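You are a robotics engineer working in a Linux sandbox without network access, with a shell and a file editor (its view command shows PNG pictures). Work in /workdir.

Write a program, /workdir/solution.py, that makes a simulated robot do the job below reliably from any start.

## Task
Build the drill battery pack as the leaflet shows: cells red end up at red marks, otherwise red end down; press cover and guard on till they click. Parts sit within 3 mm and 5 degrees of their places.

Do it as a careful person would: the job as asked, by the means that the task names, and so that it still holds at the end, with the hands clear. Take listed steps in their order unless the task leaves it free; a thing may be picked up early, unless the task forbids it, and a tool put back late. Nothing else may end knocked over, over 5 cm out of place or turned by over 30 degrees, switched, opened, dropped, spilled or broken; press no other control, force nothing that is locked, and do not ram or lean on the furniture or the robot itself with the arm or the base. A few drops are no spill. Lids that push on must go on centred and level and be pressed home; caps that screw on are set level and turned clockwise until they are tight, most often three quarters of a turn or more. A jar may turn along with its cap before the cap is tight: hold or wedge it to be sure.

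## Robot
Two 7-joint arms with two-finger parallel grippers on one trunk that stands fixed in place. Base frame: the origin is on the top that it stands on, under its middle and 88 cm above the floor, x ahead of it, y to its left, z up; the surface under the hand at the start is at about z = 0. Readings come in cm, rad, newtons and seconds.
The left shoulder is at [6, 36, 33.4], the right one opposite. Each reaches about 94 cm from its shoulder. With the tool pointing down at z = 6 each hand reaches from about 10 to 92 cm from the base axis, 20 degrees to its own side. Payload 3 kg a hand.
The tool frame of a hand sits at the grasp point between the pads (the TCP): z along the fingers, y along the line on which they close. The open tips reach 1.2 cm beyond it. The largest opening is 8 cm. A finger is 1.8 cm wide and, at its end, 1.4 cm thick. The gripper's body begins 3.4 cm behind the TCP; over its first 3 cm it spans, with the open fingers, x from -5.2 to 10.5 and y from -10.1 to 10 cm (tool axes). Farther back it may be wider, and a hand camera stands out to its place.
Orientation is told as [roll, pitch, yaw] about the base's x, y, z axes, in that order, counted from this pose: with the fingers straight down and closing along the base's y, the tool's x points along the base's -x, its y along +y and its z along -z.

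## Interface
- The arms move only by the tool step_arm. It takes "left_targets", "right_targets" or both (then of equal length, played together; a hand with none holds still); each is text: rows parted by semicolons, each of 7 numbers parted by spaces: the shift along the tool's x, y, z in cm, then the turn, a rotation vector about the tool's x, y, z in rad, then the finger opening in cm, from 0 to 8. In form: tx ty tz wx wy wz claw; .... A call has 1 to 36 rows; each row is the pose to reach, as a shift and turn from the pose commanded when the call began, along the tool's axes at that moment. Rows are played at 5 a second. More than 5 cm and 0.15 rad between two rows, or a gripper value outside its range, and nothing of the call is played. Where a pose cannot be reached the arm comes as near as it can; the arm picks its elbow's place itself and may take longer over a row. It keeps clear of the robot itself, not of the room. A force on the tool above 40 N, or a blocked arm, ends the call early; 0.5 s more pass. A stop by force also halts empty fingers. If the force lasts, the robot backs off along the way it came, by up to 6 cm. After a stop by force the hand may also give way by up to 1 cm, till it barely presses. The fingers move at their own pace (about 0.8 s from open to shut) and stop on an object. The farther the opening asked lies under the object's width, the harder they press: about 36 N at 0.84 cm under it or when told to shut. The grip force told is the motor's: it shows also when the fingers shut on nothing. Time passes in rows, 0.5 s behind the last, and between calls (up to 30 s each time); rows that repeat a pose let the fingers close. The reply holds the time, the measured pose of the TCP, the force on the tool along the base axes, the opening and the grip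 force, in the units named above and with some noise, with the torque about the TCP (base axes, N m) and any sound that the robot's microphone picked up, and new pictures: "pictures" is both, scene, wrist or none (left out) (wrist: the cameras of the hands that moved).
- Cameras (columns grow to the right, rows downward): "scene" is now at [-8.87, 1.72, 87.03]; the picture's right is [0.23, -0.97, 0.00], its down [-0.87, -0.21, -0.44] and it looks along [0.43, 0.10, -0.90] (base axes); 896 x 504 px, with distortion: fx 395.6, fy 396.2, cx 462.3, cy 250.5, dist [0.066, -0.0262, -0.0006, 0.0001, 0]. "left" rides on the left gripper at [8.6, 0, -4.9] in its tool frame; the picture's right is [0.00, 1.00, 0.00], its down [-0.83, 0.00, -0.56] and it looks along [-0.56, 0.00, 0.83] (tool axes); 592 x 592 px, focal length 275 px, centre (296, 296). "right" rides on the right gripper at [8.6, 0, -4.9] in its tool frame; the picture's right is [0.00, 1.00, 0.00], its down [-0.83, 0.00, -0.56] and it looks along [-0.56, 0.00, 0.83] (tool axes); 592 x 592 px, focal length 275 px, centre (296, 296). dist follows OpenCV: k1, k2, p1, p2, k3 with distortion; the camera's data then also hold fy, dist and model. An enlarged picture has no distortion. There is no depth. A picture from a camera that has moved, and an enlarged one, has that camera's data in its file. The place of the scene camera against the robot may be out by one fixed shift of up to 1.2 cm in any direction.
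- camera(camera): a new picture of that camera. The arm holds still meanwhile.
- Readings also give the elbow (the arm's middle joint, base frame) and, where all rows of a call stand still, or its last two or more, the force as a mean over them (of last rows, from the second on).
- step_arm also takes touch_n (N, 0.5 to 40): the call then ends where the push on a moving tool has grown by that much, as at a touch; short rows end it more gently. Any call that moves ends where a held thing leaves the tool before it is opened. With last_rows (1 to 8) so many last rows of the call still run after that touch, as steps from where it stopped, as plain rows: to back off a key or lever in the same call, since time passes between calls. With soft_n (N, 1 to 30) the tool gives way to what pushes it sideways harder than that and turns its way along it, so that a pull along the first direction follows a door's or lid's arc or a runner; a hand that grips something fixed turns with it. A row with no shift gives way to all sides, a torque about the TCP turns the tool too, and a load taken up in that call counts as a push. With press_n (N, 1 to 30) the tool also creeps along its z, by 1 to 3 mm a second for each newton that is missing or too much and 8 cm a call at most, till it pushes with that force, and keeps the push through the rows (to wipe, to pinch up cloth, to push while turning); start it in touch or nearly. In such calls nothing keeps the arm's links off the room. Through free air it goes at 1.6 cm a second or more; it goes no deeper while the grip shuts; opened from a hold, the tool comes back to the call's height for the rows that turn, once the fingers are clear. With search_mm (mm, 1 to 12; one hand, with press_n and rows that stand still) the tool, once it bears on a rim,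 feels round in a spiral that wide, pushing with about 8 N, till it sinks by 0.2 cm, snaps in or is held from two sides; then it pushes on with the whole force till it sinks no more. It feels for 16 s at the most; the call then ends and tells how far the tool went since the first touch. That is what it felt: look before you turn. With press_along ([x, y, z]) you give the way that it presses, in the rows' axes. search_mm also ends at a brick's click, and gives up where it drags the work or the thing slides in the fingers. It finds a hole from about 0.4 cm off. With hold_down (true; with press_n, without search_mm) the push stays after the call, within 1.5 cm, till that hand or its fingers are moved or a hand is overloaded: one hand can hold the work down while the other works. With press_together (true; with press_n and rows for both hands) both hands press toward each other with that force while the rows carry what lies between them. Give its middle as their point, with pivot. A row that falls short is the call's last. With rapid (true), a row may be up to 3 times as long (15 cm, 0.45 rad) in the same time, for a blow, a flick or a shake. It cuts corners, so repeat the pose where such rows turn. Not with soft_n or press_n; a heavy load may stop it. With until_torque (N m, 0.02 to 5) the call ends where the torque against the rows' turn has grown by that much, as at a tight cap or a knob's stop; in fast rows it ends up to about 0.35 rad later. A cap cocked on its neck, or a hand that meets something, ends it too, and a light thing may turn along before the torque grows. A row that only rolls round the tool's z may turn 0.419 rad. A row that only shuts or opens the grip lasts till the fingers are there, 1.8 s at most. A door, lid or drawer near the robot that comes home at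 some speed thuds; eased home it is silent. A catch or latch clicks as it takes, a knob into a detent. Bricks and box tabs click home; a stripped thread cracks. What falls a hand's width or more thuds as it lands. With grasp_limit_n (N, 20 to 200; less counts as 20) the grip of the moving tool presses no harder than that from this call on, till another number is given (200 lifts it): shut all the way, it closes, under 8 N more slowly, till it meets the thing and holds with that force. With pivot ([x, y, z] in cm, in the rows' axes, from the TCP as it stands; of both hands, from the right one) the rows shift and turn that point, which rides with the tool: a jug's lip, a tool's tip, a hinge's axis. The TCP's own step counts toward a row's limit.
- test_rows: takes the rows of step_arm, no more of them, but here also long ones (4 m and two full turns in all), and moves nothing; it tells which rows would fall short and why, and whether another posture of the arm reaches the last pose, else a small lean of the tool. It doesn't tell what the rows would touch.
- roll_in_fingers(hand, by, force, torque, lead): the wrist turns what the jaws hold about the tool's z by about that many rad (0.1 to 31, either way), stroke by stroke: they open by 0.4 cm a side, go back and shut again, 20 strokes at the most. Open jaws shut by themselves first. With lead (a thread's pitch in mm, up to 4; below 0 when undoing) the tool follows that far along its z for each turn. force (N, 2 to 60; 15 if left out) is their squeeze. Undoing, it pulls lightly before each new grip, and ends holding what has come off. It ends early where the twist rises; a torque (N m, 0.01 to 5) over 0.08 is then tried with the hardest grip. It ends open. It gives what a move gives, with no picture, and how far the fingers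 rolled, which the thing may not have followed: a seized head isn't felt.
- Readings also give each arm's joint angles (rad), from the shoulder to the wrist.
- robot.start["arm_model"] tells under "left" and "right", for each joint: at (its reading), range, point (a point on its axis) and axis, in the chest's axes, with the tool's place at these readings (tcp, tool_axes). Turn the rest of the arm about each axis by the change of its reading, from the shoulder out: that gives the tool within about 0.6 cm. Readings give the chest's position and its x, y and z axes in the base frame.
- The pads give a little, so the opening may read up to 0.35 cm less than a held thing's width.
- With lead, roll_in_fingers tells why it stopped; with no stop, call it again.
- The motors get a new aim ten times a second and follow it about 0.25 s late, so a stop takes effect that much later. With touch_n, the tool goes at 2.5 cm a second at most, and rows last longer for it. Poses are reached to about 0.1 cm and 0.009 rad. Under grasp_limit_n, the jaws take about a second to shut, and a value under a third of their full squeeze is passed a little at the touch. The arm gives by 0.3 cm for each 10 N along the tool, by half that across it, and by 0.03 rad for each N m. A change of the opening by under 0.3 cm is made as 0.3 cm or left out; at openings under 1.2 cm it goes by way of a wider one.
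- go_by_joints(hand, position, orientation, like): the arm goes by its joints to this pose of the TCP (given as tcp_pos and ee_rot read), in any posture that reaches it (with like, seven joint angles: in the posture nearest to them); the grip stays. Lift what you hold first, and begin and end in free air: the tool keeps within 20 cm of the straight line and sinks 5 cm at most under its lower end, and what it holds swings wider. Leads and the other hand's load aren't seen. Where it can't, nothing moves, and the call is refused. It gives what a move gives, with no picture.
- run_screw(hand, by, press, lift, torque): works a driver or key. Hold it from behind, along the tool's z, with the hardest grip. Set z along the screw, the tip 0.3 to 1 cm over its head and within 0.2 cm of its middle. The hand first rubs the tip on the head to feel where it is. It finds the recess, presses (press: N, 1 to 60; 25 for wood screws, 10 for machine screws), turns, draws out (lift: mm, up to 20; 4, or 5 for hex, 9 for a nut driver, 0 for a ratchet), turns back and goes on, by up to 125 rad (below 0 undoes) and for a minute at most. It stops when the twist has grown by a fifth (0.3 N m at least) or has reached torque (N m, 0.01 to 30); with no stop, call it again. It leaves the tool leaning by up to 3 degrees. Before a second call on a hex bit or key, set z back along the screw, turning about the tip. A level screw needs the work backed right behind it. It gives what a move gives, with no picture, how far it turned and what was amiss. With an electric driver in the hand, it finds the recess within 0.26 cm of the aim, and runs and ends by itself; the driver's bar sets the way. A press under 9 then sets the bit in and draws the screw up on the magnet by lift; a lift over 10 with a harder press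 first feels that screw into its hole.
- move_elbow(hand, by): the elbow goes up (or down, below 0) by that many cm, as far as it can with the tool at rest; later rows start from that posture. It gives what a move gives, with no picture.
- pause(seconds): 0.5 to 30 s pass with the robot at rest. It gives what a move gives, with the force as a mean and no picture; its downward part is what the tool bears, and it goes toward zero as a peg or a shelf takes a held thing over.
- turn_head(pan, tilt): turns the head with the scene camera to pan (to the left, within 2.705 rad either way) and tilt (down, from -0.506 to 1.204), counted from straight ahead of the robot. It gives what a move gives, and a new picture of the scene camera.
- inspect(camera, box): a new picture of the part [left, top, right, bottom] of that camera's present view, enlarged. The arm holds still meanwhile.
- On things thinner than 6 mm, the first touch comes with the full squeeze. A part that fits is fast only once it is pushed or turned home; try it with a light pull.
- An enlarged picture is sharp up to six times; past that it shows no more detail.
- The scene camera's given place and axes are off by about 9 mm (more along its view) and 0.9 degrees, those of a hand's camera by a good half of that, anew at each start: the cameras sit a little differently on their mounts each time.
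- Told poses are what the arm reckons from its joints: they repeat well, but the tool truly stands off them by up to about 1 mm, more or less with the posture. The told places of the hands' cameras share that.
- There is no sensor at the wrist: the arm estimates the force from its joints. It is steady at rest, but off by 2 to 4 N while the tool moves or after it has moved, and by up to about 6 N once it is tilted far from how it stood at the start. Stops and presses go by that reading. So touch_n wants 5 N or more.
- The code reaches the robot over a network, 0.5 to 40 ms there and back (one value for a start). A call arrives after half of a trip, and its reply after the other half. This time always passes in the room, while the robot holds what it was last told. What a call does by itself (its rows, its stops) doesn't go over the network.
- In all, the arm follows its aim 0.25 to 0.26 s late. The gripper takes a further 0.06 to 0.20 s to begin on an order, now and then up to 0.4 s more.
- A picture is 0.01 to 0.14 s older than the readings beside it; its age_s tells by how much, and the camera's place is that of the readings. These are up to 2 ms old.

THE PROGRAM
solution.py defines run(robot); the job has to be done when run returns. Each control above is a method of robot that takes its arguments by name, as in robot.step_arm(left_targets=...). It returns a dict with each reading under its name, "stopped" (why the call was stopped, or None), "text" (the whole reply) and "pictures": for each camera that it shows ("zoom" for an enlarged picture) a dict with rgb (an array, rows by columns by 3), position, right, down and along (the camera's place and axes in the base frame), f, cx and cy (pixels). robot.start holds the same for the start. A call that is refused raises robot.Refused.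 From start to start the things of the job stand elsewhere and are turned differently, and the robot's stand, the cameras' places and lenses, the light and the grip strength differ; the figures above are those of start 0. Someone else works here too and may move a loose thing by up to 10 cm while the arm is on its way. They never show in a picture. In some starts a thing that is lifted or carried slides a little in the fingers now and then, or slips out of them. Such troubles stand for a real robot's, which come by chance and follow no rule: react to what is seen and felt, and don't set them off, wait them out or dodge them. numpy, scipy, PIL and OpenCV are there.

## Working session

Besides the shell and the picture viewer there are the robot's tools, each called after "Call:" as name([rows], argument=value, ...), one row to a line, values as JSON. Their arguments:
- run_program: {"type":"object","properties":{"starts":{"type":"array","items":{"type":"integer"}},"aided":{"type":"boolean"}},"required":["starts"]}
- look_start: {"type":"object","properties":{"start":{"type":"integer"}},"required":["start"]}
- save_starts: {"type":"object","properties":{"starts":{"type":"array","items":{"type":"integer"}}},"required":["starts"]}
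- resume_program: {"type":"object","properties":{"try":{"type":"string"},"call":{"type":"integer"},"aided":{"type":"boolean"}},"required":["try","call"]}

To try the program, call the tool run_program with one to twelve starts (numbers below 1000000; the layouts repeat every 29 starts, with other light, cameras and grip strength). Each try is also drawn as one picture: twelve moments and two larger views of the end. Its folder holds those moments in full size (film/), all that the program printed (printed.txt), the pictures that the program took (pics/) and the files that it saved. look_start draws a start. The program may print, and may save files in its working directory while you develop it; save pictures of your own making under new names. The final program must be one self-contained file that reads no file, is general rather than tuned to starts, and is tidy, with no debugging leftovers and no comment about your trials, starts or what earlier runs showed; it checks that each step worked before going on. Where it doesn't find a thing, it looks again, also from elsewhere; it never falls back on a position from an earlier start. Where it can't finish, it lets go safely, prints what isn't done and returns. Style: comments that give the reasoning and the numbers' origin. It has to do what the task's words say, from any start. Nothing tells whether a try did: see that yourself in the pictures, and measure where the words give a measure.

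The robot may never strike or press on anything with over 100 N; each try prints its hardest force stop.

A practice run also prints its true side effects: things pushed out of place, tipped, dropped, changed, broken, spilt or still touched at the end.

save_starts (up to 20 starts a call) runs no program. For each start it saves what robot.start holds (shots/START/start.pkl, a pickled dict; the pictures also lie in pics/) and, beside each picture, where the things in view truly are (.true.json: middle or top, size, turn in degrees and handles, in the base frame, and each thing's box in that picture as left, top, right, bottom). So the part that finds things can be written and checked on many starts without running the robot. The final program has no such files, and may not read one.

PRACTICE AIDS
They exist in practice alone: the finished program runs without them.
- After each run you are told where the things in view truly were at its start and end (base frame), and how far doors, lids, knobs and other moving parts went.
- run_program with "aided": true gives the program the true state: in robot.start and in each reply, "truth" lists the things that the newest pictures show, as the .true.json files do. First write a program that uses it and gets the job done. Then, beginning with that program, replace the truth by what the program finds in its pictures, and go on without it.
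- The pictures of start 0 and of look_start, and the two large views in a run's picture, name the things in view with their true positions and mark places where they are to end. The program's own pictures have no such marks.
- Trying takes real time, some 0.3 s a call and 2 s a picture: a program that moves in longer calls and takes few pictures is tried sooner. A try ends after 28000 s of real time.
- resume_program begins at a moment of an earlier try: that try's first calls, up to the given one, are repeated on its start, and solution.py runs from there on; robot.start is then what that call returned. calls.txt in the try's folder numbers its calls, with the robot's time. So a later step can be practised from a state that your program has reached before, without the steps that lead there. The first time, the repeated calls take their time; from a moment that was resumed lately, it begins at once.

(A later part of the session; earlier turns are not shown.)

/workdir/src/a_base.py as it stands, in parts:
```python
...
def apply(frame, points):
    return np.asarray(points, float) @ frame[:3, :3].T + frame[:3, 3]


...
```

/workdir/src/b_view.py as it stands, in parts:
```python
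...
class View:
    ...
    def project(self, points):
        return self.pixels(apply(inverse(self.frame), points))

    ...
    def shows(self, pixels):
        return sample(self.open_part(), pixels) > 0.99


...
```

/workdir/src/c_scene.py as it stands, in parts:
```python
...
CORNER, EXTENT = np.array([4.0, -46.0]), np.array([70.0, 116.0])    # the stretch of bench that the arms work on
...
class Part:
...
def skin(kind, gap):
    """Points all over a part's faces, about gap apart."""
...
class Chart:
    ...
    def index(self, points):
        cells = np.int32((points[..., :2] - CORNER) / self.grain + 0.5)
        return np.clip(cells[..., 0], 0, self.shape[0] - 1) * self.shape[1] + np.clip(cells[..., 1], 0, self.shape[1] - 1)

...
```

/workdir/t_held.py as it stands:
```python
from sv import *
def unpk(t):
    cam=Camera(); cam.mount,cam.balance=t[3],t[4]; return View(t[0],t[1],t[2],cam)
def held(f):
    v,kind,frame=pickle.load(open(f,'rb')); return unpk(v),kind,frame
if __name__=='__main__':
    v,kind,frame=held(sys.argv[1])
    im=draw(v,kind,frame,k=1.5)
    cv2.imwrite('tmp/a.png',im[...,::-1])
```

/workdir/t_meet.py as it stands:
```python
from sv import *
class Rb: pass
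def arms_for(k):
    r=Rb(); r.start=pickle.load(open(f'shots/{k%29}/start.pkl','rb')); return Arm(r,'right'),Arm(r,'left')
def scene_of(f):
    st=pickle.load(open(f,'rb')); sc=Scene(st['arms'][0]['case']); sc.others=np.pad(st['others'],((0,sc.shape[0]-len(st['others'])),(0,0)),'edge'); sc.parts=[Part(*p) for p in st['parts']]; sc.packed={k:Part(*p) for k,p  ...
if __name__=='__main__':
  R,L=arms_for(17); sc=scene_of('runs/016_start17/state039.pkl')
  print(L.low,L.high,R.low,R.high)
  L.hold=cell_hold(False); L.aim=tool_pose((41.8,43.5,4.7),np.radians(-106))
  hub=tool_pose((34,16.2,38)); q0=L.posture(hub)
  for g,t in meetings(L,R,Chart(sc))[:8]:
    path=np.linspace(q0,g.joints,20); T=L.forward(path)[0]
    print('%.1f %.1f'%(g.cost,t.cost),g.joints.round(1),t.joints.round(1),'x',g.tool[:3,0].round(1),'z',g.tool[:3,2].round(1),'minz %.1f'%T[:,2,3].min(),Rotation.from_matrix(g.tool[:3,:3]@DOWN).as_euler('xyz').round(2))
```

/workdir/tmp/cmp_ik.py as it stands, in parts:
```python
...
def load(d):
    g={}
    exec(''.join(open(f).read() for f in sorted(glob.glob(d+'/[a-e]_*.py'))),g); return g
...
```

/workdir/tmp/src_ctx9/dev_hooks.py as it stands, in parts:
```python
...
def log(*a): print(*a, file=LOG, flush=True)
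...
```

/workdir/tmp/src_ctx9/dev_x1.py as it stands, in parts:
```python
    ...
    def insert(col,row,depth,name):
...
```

```bash
cd /workdir && sed -n 1,30p src/c_scene.py; sed -n 100,134p src/c_scene.py; sed -n 166,288p src/c_scene.py; cat t_why.py | head -30
```

```text
# ---------------------------------------------------------------- finding the parts

CORNER, EXTENT = np.array([4.0, -46.0]), np.array([70.0, 116.0])    # the stretch of bench that the arms work on
FAR_SIDE = 54                       # behind this x stand tall machines with levers, so swings stay short of it
COUNTS = {'cover': 1, 'plate': 1, 'guard': 1, 'cell': 10}
VOXEL = 0.3                         # fine enough to tell two cells apart that touch
HOLLOW = 1.25                       # rim over middle in brightness: 1 on the guard's closed side, 1.5 and more on its open one
# The turns with which a part can rest flat, each as well as its flipped twin.
RESTS = {'cell': [(0, 0, 0), (PI / 2, 0, 0)], 'guard': [(0, 0, 0), (PI / 2, 0, 0), (0, PI / 2, 0)],
         'plate': [(0, 0, 0)], 'cover': [(0, 0, 0)]}
RESTING = [0.5, 0.5, 0.03, 0.004, 0.004, 0.15]      # the spread of a fit in which a part may only slide and turn on its ground


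class Part:
    def __init__(self, kind, frame):
        self.kind, self.frame = kind, frame

    @property
    def upright(self):
        return abs(self.frame[2, 2]) > 0.97


def probes(kind, grow):
    """A few rings of points round a part's main body, this far outside its walls."""
    _, half, radius, low, high, _ = SHAPES[kind][0]
    heights = np.linspace(low + 0.2 * (high - low), high - 0.1, 2 if high - low < 2 else 3)
    return np.concatenate([rounded_box((0, 0), np.add(half, grow), max(radius + grow, 0), z, '', 0.6 * half[1])[0]
                           for z in heights])
        return max((upper, lower), key=lambda each: hollowness(views, each) or HOLLOW)
    return upper


def bare_wood(view, on_board, bench, board):
    """Where a picture shows the bench or the board, given their hues.

    Shade, glare and warm sunlight only scale a hue: the bench's by 0.75 to 2.1. Paper stays under 0.7.
    """
    hue = view.hue()

    def like(reference, low, high):
        scale = hue @ reference / (reference @ reference)
        return (scale > low) & (scale < high) & (np.linalg.norm(hue - scale[..., None] * reference, axis=2) < 0.06)

    return like(bench, 0.72, 2.1) | on_board & like(board, 0.7, 1.22)


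class Scene:
    """What is known of the bench: the case, the loose parts, and a height map of all other things."""

    GRAIN = 0.15
    LEVELS = np.r_[0.25:10:0.25, 10:18.1:1]             # close together where the hand passes

    def __init__(self, case):
        self.case, self.parts = case, []
        self.packed = {}                                # the parts that are in the pack, by step
        self.shape = tuple(int(n) for n in EXTENT / self.GRAIN)
        self.places = CORNER + self.GRAIN * np.indices(self.shape).transpose(1, 2, 0)
        self.free = np.tile(self.inside(BOARD, self.places), (len(self.LEVELS), 1, 1))    # the board holds only the job
        self.hues, self.others = None, None

    def inside(self, fitting, places, margin=0.0):
        (x0, x1), (y0, y1), _ = fitting
        x, y = np.moveaxis((np.asarray(places)[..., :2] - self.case[:2, 3]) @ self.case[:2, :2], -1, 0)

    def settle(self, masks, kind, place):
        """Fits a part near a place. Returns the pose and the share of its outline that was found.

        A guess may be turned by a half or a quarter. Resting flat is preferred to leaning.
        """
        masks = {view: mask for view, mask in masks.items() if view.shows(view.project(place))}
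        views, best = list(masks), (None, -1)
        for rest in RESTS[kind] + [None]:
            if best[1] > (0.7 if rest else 0.78):
                continue
            needed = best[1] + 0.1 * (not rest)
            guess = right_way(views, kind, self.guess_pose(masks, kind, place, rest))
            for start in [guess] if kind == 'cell' else [guess, guess @ turn(z=PI / 2 if kind == 'guard' else PI)]:
                frame, share = fit_part(views, kind, start, RESTING if rest else [0.8] * 3 + [0.3] * 3,
                                        (0.7, 0.5, 0.35, 0.2, 0.12), floor=self.floor(Part(kind, start)))
                if share > max(needed, best[1]):
                    best = frame, share
        # Some corner of a larger thing may well match the outline in two views, but not in more.
        return right_way(views, kind, best[0]) if kind == 'guard' else best[0], best[1] - 0.2 * (len(views) < 3)

    def refit(self, view, part):
        """Fits a known part to one close view; what rests flat keeps its height."""
        flat = abs(part.frame[2, :3]).max() > 0.9998 or part.kind == 'cell' and abs(part.frame[2, 2]) < 0.02
        spread = RESTING if flat else [0.4, 0.4, 0.12, 0.04, 0.04, 0.1]
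        best = part.frame, 0.0
        for x, y in ((0, 0), (0.8, 0), (-0.8, 0), (0, 0.8), (0, -0.8)):     # a fit only draws in from 0.6
            if best[1] < 0.7:
                fit = fit_part([view], part.kind, shift(x, y) @ part.frame, spread, (0.6, 0.3, 0.15, 0.1), floor=self.floor(part))
                best = max(best, fit, key=lambda each: each[1])
        return best

    def find(self, views, kind, count):
        """Adds up to count parts of this kind that the views show, the surest first."""
        if count <= 0:
            return
        _, size, _, _, _, colour = SHAPES[kind][0]
        marks = apply(self.case, block((-7, 7), (-1.1, 1.1), (0, 0), 20))       # their red and white are no cell's
        masks = {view: np.where(view.region(marks), view.layer('green'), view.layer(colour)) if kind == 'cell' else view.layer(colour)
                 for view in views}
        places, lumps = find_lumps(masks, size)

        def explain(frame):
            body = skin(kind, 0.8)
            lumps[(abs(apply(inverse(frame), places) - (body.max(0) + body.min(0)) / 2) < np.ptp(body, axis=0) / 2 + 0.6).all(-1)] = 0

        known, fits = [part.frame for part in [*self.parts, *self.packed.values()] if part.kind == kind], []
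        for frame in known:
            explain(frame)
        for _ in range(count + 12):
            if not lumps.any() or sum(share > 0.7 for _, share in fits) == count:
                break
            place = places[lumps.argmax()]
            lumps[np.linalg.norm((places - place) * (1, 1, 0.5), axis=-1) < size[1] + 0.3] = 0
            if kind == 'cell' and shown(views, place + probes(kind, 0) - (0, 0, 1.5), 'green') < 0.02:
                continue
            frame, share = self.settle(masks, kind, place)
            if kind == 'cell' and not (redness(views, frame) > 0.3 if frame[2, 2] > -0.7 else
                                       shown(views, apply(frame, ring(0.4, -CELL_HALF)), 'grey') > 0.4):
                continue                                # it shows neither its red end nor the contact on the other
            # Wrong guesses score about 0.3 and right ones 0.8, or less where something hides them.
            if share > (0.45 if kind == 'cell' else 0.6) and all(length(frame[:3, 3] - other[:3, 3]) > 1.9 for other in known):
                fits.append((frame, share))
                known.append(frame)
                explain(frame)
        self.parts += [Part(kind, frame) for frame, _ in sorted(fits, key=lambda fit: -fit[1])[:count]]

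    def carve(self, views):
        """Marks as free all the air that a camera has looked through, onto bare wood or a known part."""
        board = apply(at_height(self.case, BOARD_TOP), block(*BOARD[:2], (0, 0), 1))
        around = apply(at_height(self.case, 0), block(*np.add(BOARD[:2], (-6, 6)), (0, 0), 1))
        if self.hues is None:                           # most of the board, and of the strip round it, is bare
            self.hues = [np.median(np.concatenate([sample(view.hue(), view.project(spots))[view.shows(view.project(spots))]
                                                   for view in views]), axis=0)
                         for spots in (around[~self.inside(BOARD, around, 1)], board[~self.inside(TRAY, board)])]
        for view in views:
            clear = bare_wood(view, view.region(board) > 0, *self.hues)
            for part in self.parts:
                for prism in SHAPES[part.kind]:
                    clear |= (view.region(hull_points(prism, part.frame)) > 0) & (view.layer(prism[5]) > 0.3)
            # The majority decides: specks and seams are no things, and blurred edges are no wood.
            clear = cv2.medianBlur(np.uint8(clear), 5) * np.uint8(view.open_part())
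            for z, free in zip(self.LEVELS, self.free):
                free |= view.to_grid(clear, CORNER, self.GRAIN, self.shape, z) > 0
        tops = np.r_[0, self.LEVELS[:0:-1]]             # by the highest level that is filled, counted from above
        heights = np.where(self.free.all(0), 0, tops[np.argmin(self.free[::-1], axis=0)])
        # What fills the top level counts as high as the shoulders. If it is 6 broad and at the back, it is a tall machine.
        broad = cv2.morphologyEx(np.uint8(~self.free[-1]), cv2.MORPH_OPEN, np.ones((41, 41)))
        heights = np.where(self.free[-1], heights, np.where(broad * self.places[..., 0] > FAR_SIDE - 3, 99, 33))
        # Needles are no things either. What is left grows by one more grain, as blur lets each view carve a little too much.
        self.others = cv2.dilate(cv2.erode(np.float32(heights), np.ones((5, 5))), np.ones((7, 7)))


@lru_cache(maxsize=None)
def skin(kind, gap):
    """Points all over a part's faces, about gap apart."""
    rings = []
    for x, half, radius, low, high, _ in SHAPES[kind]:
        walls = [(0, z) for z in np.linspace(low, high, int((high - low) / gap) + 2)]
        for inset, z in walls + list(product(np.arange(0, min(half), gap), (low, high))):
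            rings.append(rounded_box((x, 0), np.subtract(half, inset), max(radius - inset, 0), z, '', gap)[0])
    return np.concatenate(rings)


def finger_points(opening):
    """Points on the pads and on the links that slant outward behind them, in the tool frame."""
    slant = block((-1, 1), (1.4, 1.4), (-3.4, -0.5), 0.7)
    slant[:, 1] -= 0.55 * (slant[:, 2] + 0.5)
    one = np.r_[block((-0.9, 0.9), (0, 1.4), (-0.9, TIP), 0.7), slant] + (0, opening / 2, 0)
    return np.r_[one, one * (1, -1, 1)]


# The rest of the hand, measured in the other hand's pictures and by touch: the body's underside
# and walls, the box on its back, the camera on its bracket, and the flange.
HAND_POINTS = np.concatenate(
    [block((-1.9, 1.9), (-10.1, 10.1), (-3.4, -3.4), 0.8)]
    + [block((x, x), (-10.1, 10.1), (z, z), 1.0) for half, z in ((2.4, -5), (3.2, -8), (3.2, -10)) for x in (-half, half)]
    + [block((-5.2, -2), (-1.6, 1.6), (-4.4, -4.4), 0.8), block((-5.2, -5.2), (-1.6, 1.6), (-8, -4.4), 0.8),
       apply(pose(CAMERA_PLACE, CAMERA_AXES), block((-1.05, 1.05), (-1.05, 1.05), (-2.9, -0.7), 0.8)),
       block((3, 8), (0, 0), (-6, -6))]
    + [rounded_box((0, 0), (r, r), r, z, '', 1.5)[0] for r, z in ((4.5, -10.3), (8, -12.5), (8, -15))])


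# t_why.py state.pkl x y [views.pkl...] : why no hand can take the part near x,y ; draws height map
from t_meet import *
from t_held import unpk
def load_scene(f, vs=()):
    st=pickle.load(open(f,'rb')); sc=scene_of(f); sc.hues=st['hues']
    sc.free=np.unpackbits(st['free'])[:sc.free.size].reshape(sc.free.shape).astype(bool)
    return sc
def hmap(sc,x,y,half=14,k=4,extra=None):
    i,j=((np.array([x,y])-CORNER)/sc.GRAIN).astype(int); n=int(half/sc.GRAIN)
    H=np.pad(sc.others,n)[i:i+2*n,j:j+2*n]
    im=cv2.applyColorMap(np.uint8(np.clip(H/20,0,1)*255),cv2.COLORMAP_JET)[:,:,::-1].copy(); im[H==0]=255
    im=cv2.resize(im,None,fx=k,fy=k,interpolation=cv2.INTER_NEAREST)
    def put(P,col):
        for p in P:
            u=((p[:2]-CORNER)/sc.GRAIN-(i-n,j-n)+.5)*k; cv2.circle(im,(int(u[1]),int(u[0])),1,col,-1)
    for p in sc.parts: put(apply(p.frame,skin(p.kind,.3)),(0,0,0))
    if extra is not None: put(extra,(255,0,255))
    return im[::-1,::-1].copy()
def why(sc,part,arms):
    ch=Chart(sc)
    for hold in holds(part):
        for arm in arms:
            tools=np.reshape(alike(part,hold.gap),(-1,4,4))@inverse(hold.frame)
            f=ch.room(apply_all(tools,finger_points(hold.width+hold.gap)),0); h=ch.room(apply_all(tools,HAND_POINTS))
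            k=np.argmax(np.minimum(f,h)); j=arm.posture(tools[k])
            s=best_stand(arm,hold,alike(part,hold.gap),hold.width+hold.gap,ch)
            if hold.gap==WIDE or s.arm: print(arm.side[0],'z',tools[k][:3,2].round(2),'gap',hold.gap,'fing',f[k],'hand',h[k],'strain',None if j is None else round(float(arm.strain(j[None])[0]),1),'link',None if j is None else ch.room(arm.link_points(j[None]))[0],'cost %.1f'%s.cost)
if __name__=='__main__':
    f=sys.argv[1]; x,y=map(float,sys.argv[2:4]); sc=load_scene(f); arms=arms_for(int(f.split('start')[1].split('/')[0]))
    part=min(sc.parts,key=lambda p:length(p.frame[:2,3]-(x,y)))
```

```bash
cd /workdir && ls runs/041_start259/*.pkl runs/041_start232/*.pkl | tr '\n' ' '; cat > tmp/hm_all.py <<'E'
import sys; sys.path.insert(0,'/workdir')
from t_why import *
ims=[]
for f in sys.argv[1:]:
    sc=scene_of(f); H=sc.others
    im=cv2.applyColorMap(np.uint8(np.clip(H/35,0,1)*255),cv2.COLORMAP_JET).copy(); im[H==0]=255
    for p in sc.parts+[Part('case',sc.case)]:
        for q in apply(p.frame,skin(p.kind,.3)):
            u=(q[:2]-CORNER)/sc.GRAIN; cv2.circle(im,(int(u[1]),int(u[0])),1,(0,0,0),-1)
    for x in range(10,75,10): cv2.line(im,(0,int((x-4)/.15)),(999,int((x-4)/.15)),(128,128,128),1)
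    for y in range(-40,71,10): cv2.line(im,(int((y+46)/.15),0),(int((y+46)/.15),999),(128,128,128),1)
    ims.append(im[::-1,::-1])
if len(ims)%2: ims.append(ims[-1]*0)
cv2.imwrite('tmp/a.png',np.vstack([np.hstack(ims[i:i+2]) for i in range(0,len(ims),2)]))
E
python tmp/hm_all.py runs/041_start259/state039.pkl runs/041_start259/state239.pkl runs/041_start259/state267.pkl runs/041_start259/state295.pkl
```

```text
runs/041_start232/held333.pkl runs/041_start232/held352.pkl runs/041_start232/held386.pkl runs/041_start232/held406.pkl runs/041_start232/state040.pkl runs/041_start232/state261.pkl runs/041_start232/state287.pkl runs/041_start232/state315.pkl runs/041_start232/state337.pkl runs/041_start232/state358.pkl runs/041_start232/state393.pkl runs/041_start232/views040.pkl runs/041_start232/views226.pkl runs/041_start232/views285.pkl runs/041_start232/views301.pkl runs/041_start232/views311.pkl runs/041_start259/held309.pkl runs/041_start259/held324.pkl runs/041_start259/held357.pkl runs/041_start259/state039.pkl runs/041_start259/state213.pkl runs/041_start259/state239.pkl runs/041_start259/state267.pkl runs/041_start259/state295.pkl runs/041_start259/state313.pkl runs/041_start259/state330.pkl runs/041_start259/views039.pkl runs/041_start259/views237.pkl runs/041_start259/views253.pkl runs/041_start259/views263.pkl runs/041_start259/views281.pkl runs/041_start259/views291.pkl 
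```

View /workdir/tmp/a.png

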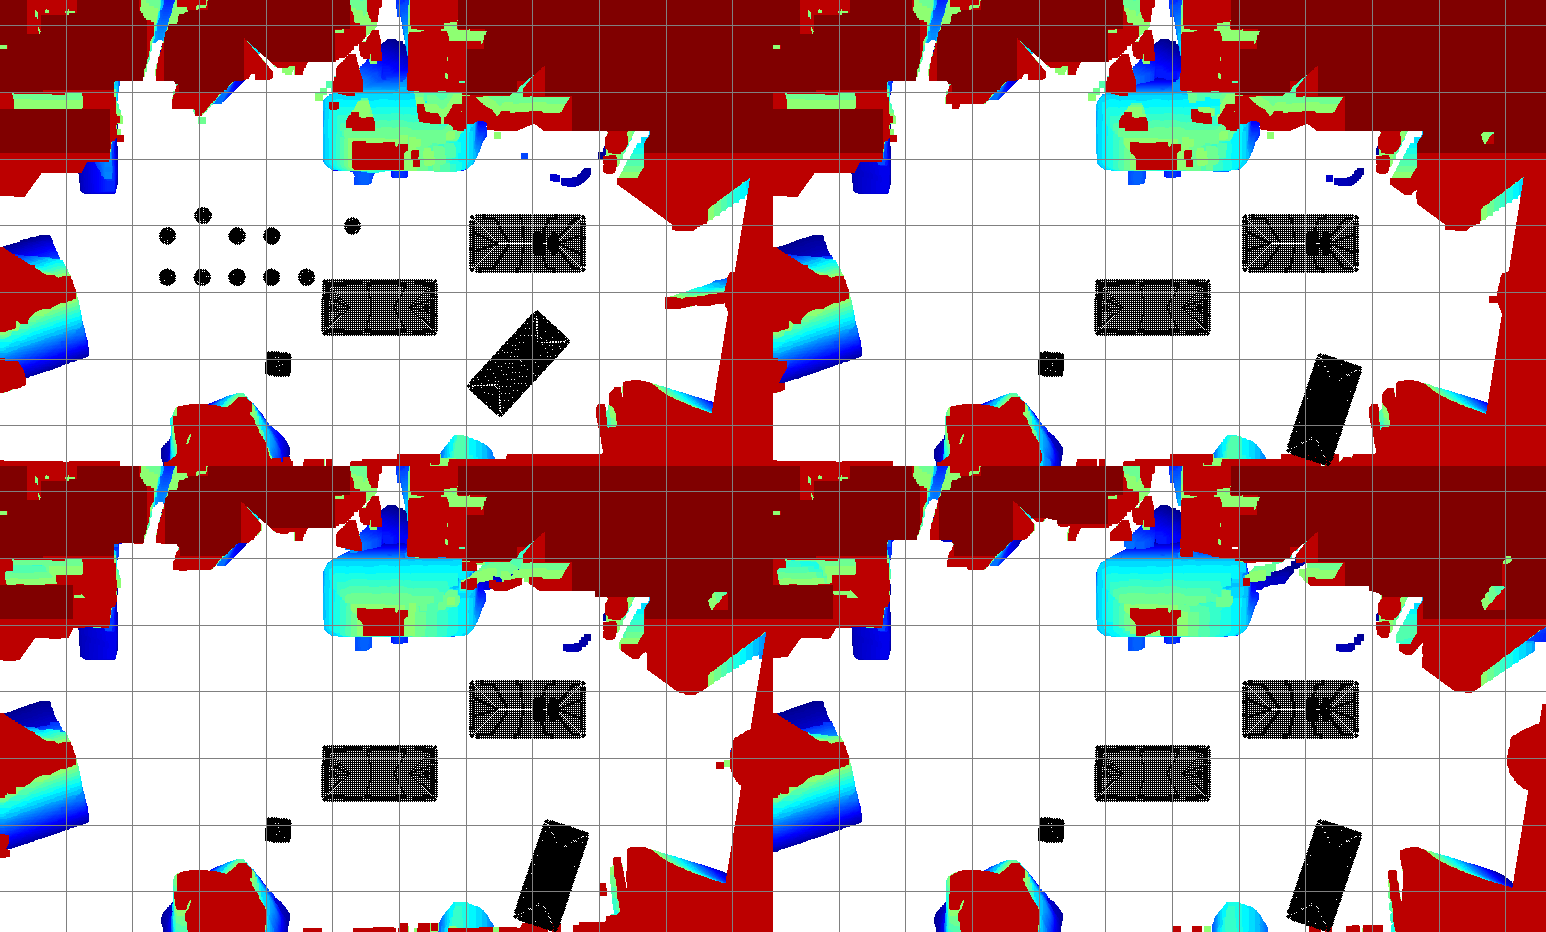

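```bash
cd /workdir && cat > tmp/vw.py <<'E'
import sys; sys.path.insert(0,'/workdir')
from t_why import *
vs=[unpk(t) for t in pickle.load(open(sys.argv[1],'rb'))]
ims=[]
for v in vs:
    im=v.raw.copy()
    for x in (0,4,10):
        P=np.array([(x,y,0) for y in np.arange(-50,50,1.)]); u=v.project(P)
        for a,ok in zip(u,v.shows(u)):
            if ok: cv2.circle(im,tuple(int(t) for t in a),1,(0,255,255) if x==4 else (255,0,255),-1)
    ims.append(cv2.resize(im,(440,440))[:,:,::-1])
while len(ims)%4: ims.append(ims[0]*0)
cv2.imwrite('tmp/a.png',np.vstack([np.hstack(ims[i:i+4]) for i in range(0,len(ims),4)]))
E
python tmp/vw.py runs/041_start259/views263.pkl
```

```text
(no output)
```

View /workdir/tmp/a.png

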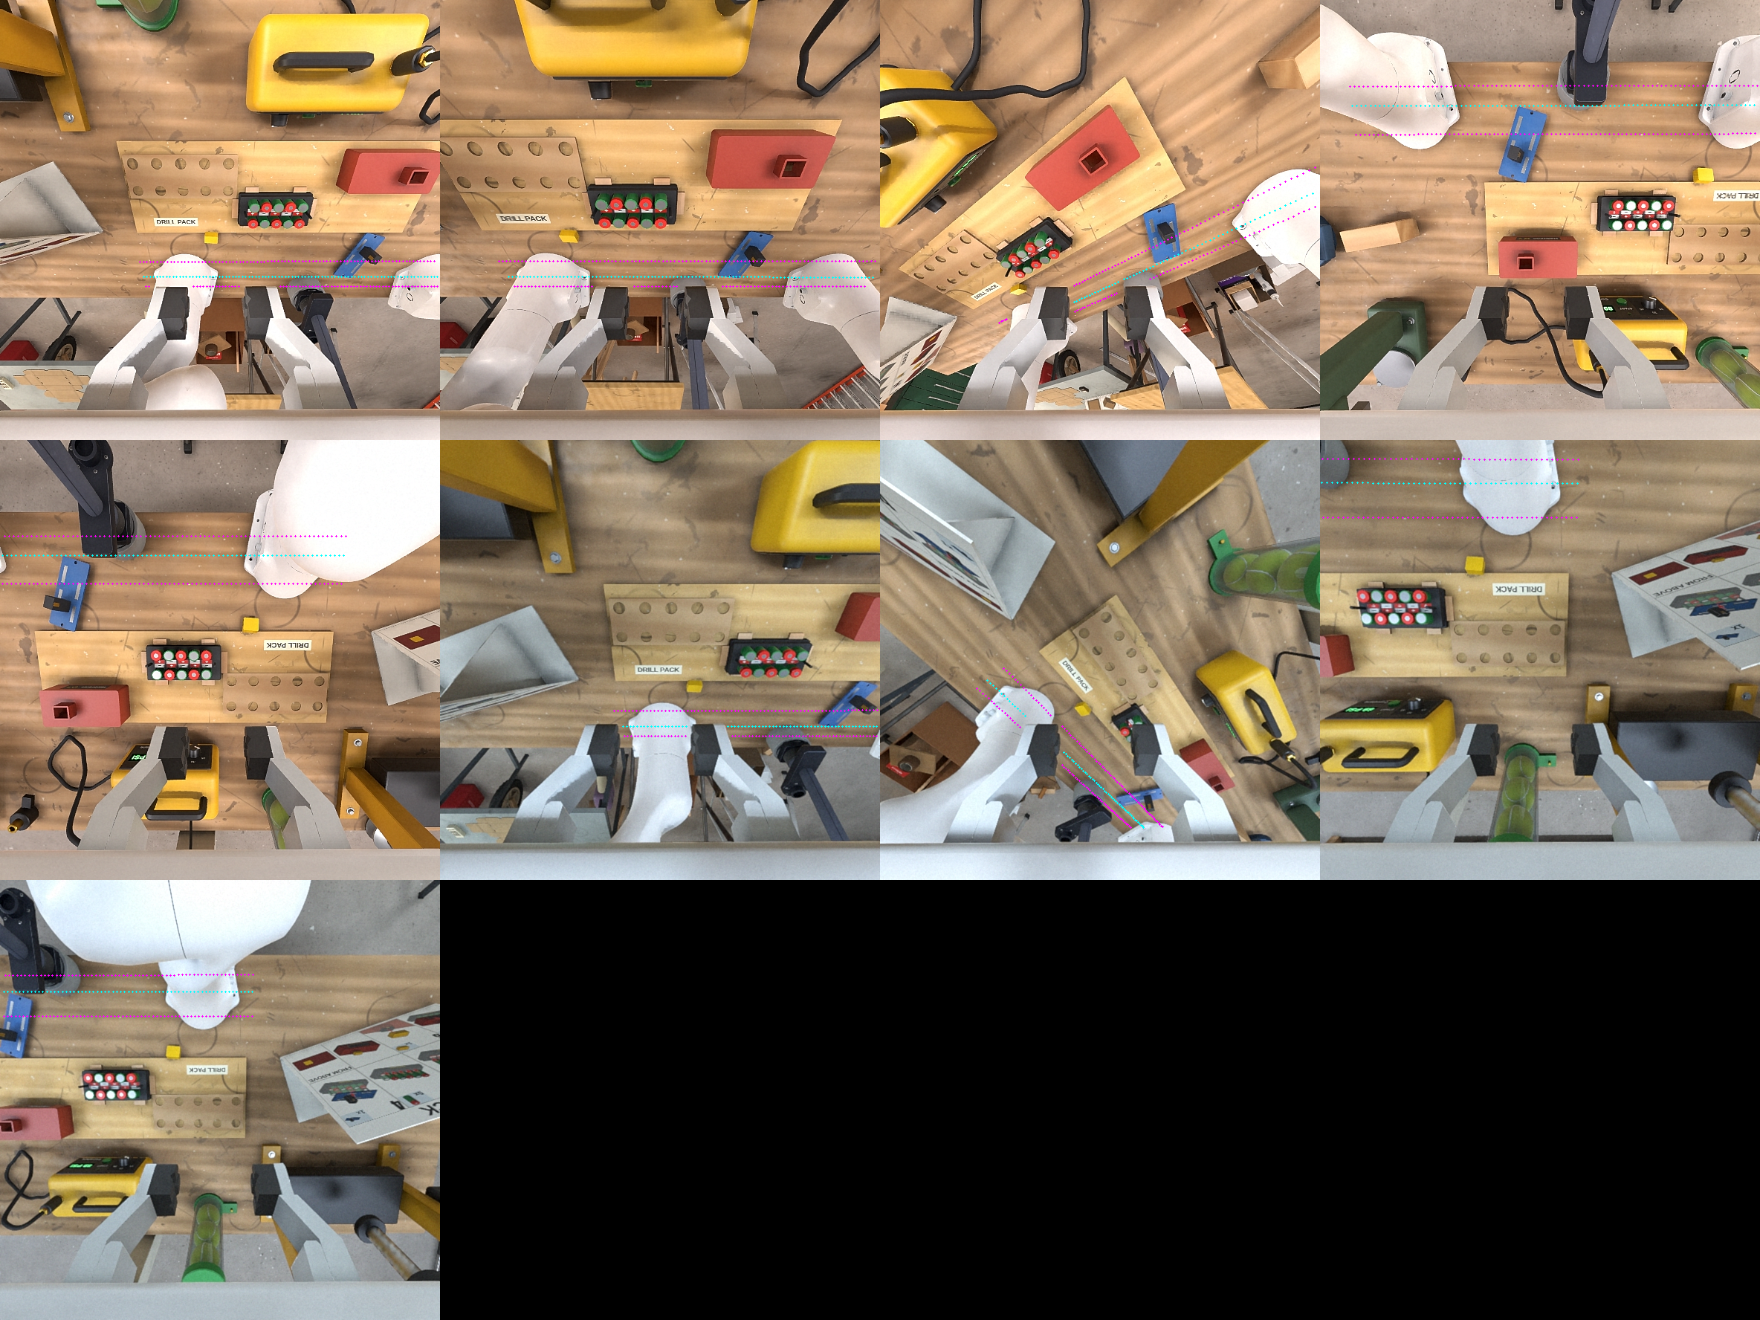

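```bash
cd /workdir && cat > tmp/moves.py <<'E'
import glob,re
n=0
for f in sorted(glob.glob('runs/0[2-9]*/log.txt')):
    L=open(f).read().split('\n'); pend=None; route=None; step=None
    n+='STEP guard' in open(f).read()
    for i,l in enumerate(L):
        if l.startswith('STEP'): step=l.split('after')[0]
        if l.startswith(' route'): route=l[:48]
        if l.startswith('  refit'):
            m=re.search(r'refit (\S+) \[([^\]]*)\]',l); d=[float(x) for x in m.group(2).split()]
            if float(m.group(1))>.5 and 0.5<(d[0]**2+d[1]**2)**.5: print('   small',f[5:17],route,l[:40])
        if 'TROUBLE' in l and 'not where it was' in l: pend=(step,route); before=prev
        if l.startswith(' found'):
            cur=eval(l[l.index('['):])
            if pend:
                new=[c for c in cur if not any(c[0]==p[0] and abs(c[1]-p[1])+abs(c[2]-p[2])<1 and abs(c[3]-p[3])<.3 for p in before)]
                print(f[5:17],pend,l[7:11],new); pend=None
            prev=cur
print(n)
E
python tmp/moves.py | cut -c1-200; sed -n 33,62p src/c_scene.py
```

```text
024_start60/ ('STEP (-2, 1) ', ' route 9.5 cell [45.8 18.5  1.3] [ 1.   -0.03 -0') True [('ce', 46.1, 17.2, -0.0)]
024_start84/ ('STEP (-2, 1) ', ' route 10.8 cell [45.4 11.7  1.3] [ 1.    0.07 -') Fals []
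026_start124 ('STEP (-2, -1) ', ' route 0.6 cell [28.5 26.4  3.1] [-0. -0.  1.] r') Fals [('ce', 24.0, 31.7, 1.0)]
029_start148 ('STEP cover ', ' route 1.4 cover [37.9 -6.2  0.8] [ 0. -0.  1.] ') True [('co', 29.8, -8.5, 1.0)]
029_start171 ('STEP (-1, -1) ', ' route 1.9 cell [32.5 37.   3.1] [-0. -0. -1.] r') True []
029_start171 ('STEP (-1, -1) ', ' route 3.7 cell [32.4 35.5  3. ] [ 0. -0. -1.] r') True [('ce', 32.5, 37.0, -1.0)]
029_start171 ('STEP (2, -1) ', ' route 6.4 cell [32.5 37.   3.1] [-0.  0. -1.] l') True []
033_start182 ('STEP (-1, 1) ', ' route 0.5 cell [34.6 12.4  3.1] [ 0. -0.  1.] r') True [('ce', 35.0, 7.0, 1.0)]
033_start187 ('STEP guard ', ' route 1.1 guard [26.2 -8.5  1. ] [-0.  0.  1.] ') Fals []
033_start188 ('STEP (0, 1) ', ' route 0.4 cell [36.  27.1  3.1] [-0.  0. -1.] r') Fals []
033_start188 ('STEP (2, 1) ', ' route 2.1 cell [36.  27.1  3.1] [-0.  0. -1.] l') Fals []
033_start188 ('STEP (-1, -1) ', ' route 2.8 cell [36.  27.1  3.1] [-0. -0. -1.] r') Fals []
033_start188 ('STEP (2, -1) ', ' route 6.3 cell [35.9 27.1  3.1] [-0.  0. -1.] l') Fals []
033_start188 ('STEP (2, -1) ', ' route 8.3 cell [36.  27.1  3. ] [ 0.  0. -1.] r') True []
033_start188 ('STEP (2, -1) ', ' route 8.3 cell [36.  27.   3.1] [-0. -0. -1.] l') Fals []
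033_start188 ('STEP (2, -1) ', ' route 10.4 cell [36.  27.1  3. ] [ 0. -0. -1.] ') True []
033_start188 ('STEP (2, -1) ', ' route 10.8 cell [35.9 27.1  3.1] [-0. -0. -1.] ') Fals []
033_start188 ('STEP (2, -1) ', ' route 12.6 cell [36. 27.  3.] [ 0.  0. -1.] r c') True []
033_start194 ('STEP guard ', ' route 1.9 guard [ 29.3 -26.4   0.6] [0. 0. 1.] ') Fals []
033_start194 ('STEP guard ', ' route 8.6 guard [ 29.6 -27.1   0.6] [ 0.07 -0.4') True []
033_start201 ('STEP (-2, -1) ', ' route 2.1 cell [40.  17.1  3. ] [0. 0. 1.] r c1') Fals [('ce', 36.6, 11.9, 1.0)]
033_start201 ('STEP guard ', ' route 0.7 guard [32.2 -8.5  1.5] [0. 0. 1.] r c') Fals []
033_start202 ('STEP (-2, -1) ', ' route 0.9 cell [40.  20.9  3.1] [ 0. -0.  1.] r') True [('ce', 35.7, 14.3, 1.0)]
034_start16/ (None, None) Fals [('co', 34.3, -5.2, 1.0)]
034_start17/ (None, None) Fals [('pl', 23.9, -7.0, 1.0)]
034_start4/l (None, None) Fals [('pl', 23.7, -12.7, 1.0)]
034_start7/l (None, None) True []
034_start8/l (None, None) Fals [('gu', 27.9, -10.7, 1.0), ('ce', 33.4, 30.7, -1.0)]
034_start8/l (None, None) Fals [('pl', 23.7, -17.1, 1.0), ('ce', 39.7, 17.9, -1.0)]
   small 038_start179  route 2.6 guard [44.6 44.7  0. ] [0. 0. 1.] l c   refit 0.53 [0.593 0.015 0.006] [ 0.   
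   small 038_start179  route 1.5 guard [26.1 -8.6  0.9] [0. 0. 1.] r c   refit 0.97 [ 0.902 -0.132  0.003] [ 0.
038_start189 ('STEP guard ', ' route 2.0 guard [26.3 33.6  0.9] [-0.  0.  1.] ') True [('gu', 25.9, 29.2, 1.0)]
039_start212 ('STEP cover ', ' route 0.7 cover [37.4 -9.2  0.9] [ 0. -0.  1.] ') True [('co', 32.7, -13.3, 1.0)]
039_start217 ('STEP (1, -1) ', ' route 5.8 cell [28.8 49.4  2.1] [-0.  0.  1.] l') True [('ce', 38.3, 52.1, 1.0)]
   small 039_start217  route 0.7 guard [32.2 -8.5  0.9] [0. 0. 1.] r c   refit 1.00 [-1.099  0.032  0.019] [ 0.
039_start218 ('STEP cover ', ' route 1.6 cover [ 36.2 -11.3   0.9] [-0. -0.  1') True [('co', 29.3, -7.5, 1.0), ('gu', 46.9, 33.7, 1.0)]
041_start232 ('STEP plate ', ' route 2.2 plate [18.2 -5.4  0.7] [-0.08  0.    ') True [('pl', 11.1, -10.1, 1.0)]
041_start259 ('STEP plate ', ' route 2.3 plate [19.4 -7.8  0.8] [-0.09  0.    ') True [('pl', 12.5, -12.7, 0.98)]
51
def middle(kind):
    """The middle of a part's main body, in its frame."""
    return shift(z=np.mean(SHAPES[kind][0][3:5]))


def find_lumps(masks, size):
    """The spots up to 9 over the bench at which the views' masks agree on a thing of this half size, and how well.

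    A part is a small lump of its colour. Larger things of that colour fill its surroundings too.
    """
    shape = tuple(int(n) for n in EXTENT / VOXEL)
    sums = np.zeros((*shape, int(9 / VOXEL), 2), np.float32)
    for view, mask in masks.items():
        image = np.dstack([mask * view.open_part(), view.open_part()])
        for level in range(sums.shape[2]):
            sums[:, :, level] += view.to_grid(image, CORNER, VOXEL, shape, level * VOXEL)
    volume = sums[..., 0] / np.maximum(sums[..., 1], 2)     # one view alone proves nothing
    lumps = (ndimage.uniform_filter(volume, (int(1.4 * size[1] / VOXEL),) * 2 + (5,))
             - 0.8 * ndimage.uniform_filter(volume, int((2 * size[0] + 2.4) / VOXEL)))
    return np.argwhere(lumps > 0.3) * VOXEL + (*CORNER, 0), lumps[lumps > 0.3]


def contrast(masks, bodies, width):
    """For a batch of convex point sets, how much more of the views' masks lies this far inside their silhouettes than outside."""
    ways, total = np.array([way[:2, 0] for way in spun(np.eye(4), 12)]).T, 0
    for view, mask in masks.items():
        spots = view.project(bodies)
        corners = np.take_along_axis(spots, (spots @ ways).argmax(1)[..., None], 1)
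        outline = np.concatenate([corners, (corners + np.roll(corners, 1, 1)) / 2], 1)
        out = unit(outline - outline.mean(1, keepdims=True)) * width * view.focal / length(view.frame[:3, 3] - bodies[0, 0])
```

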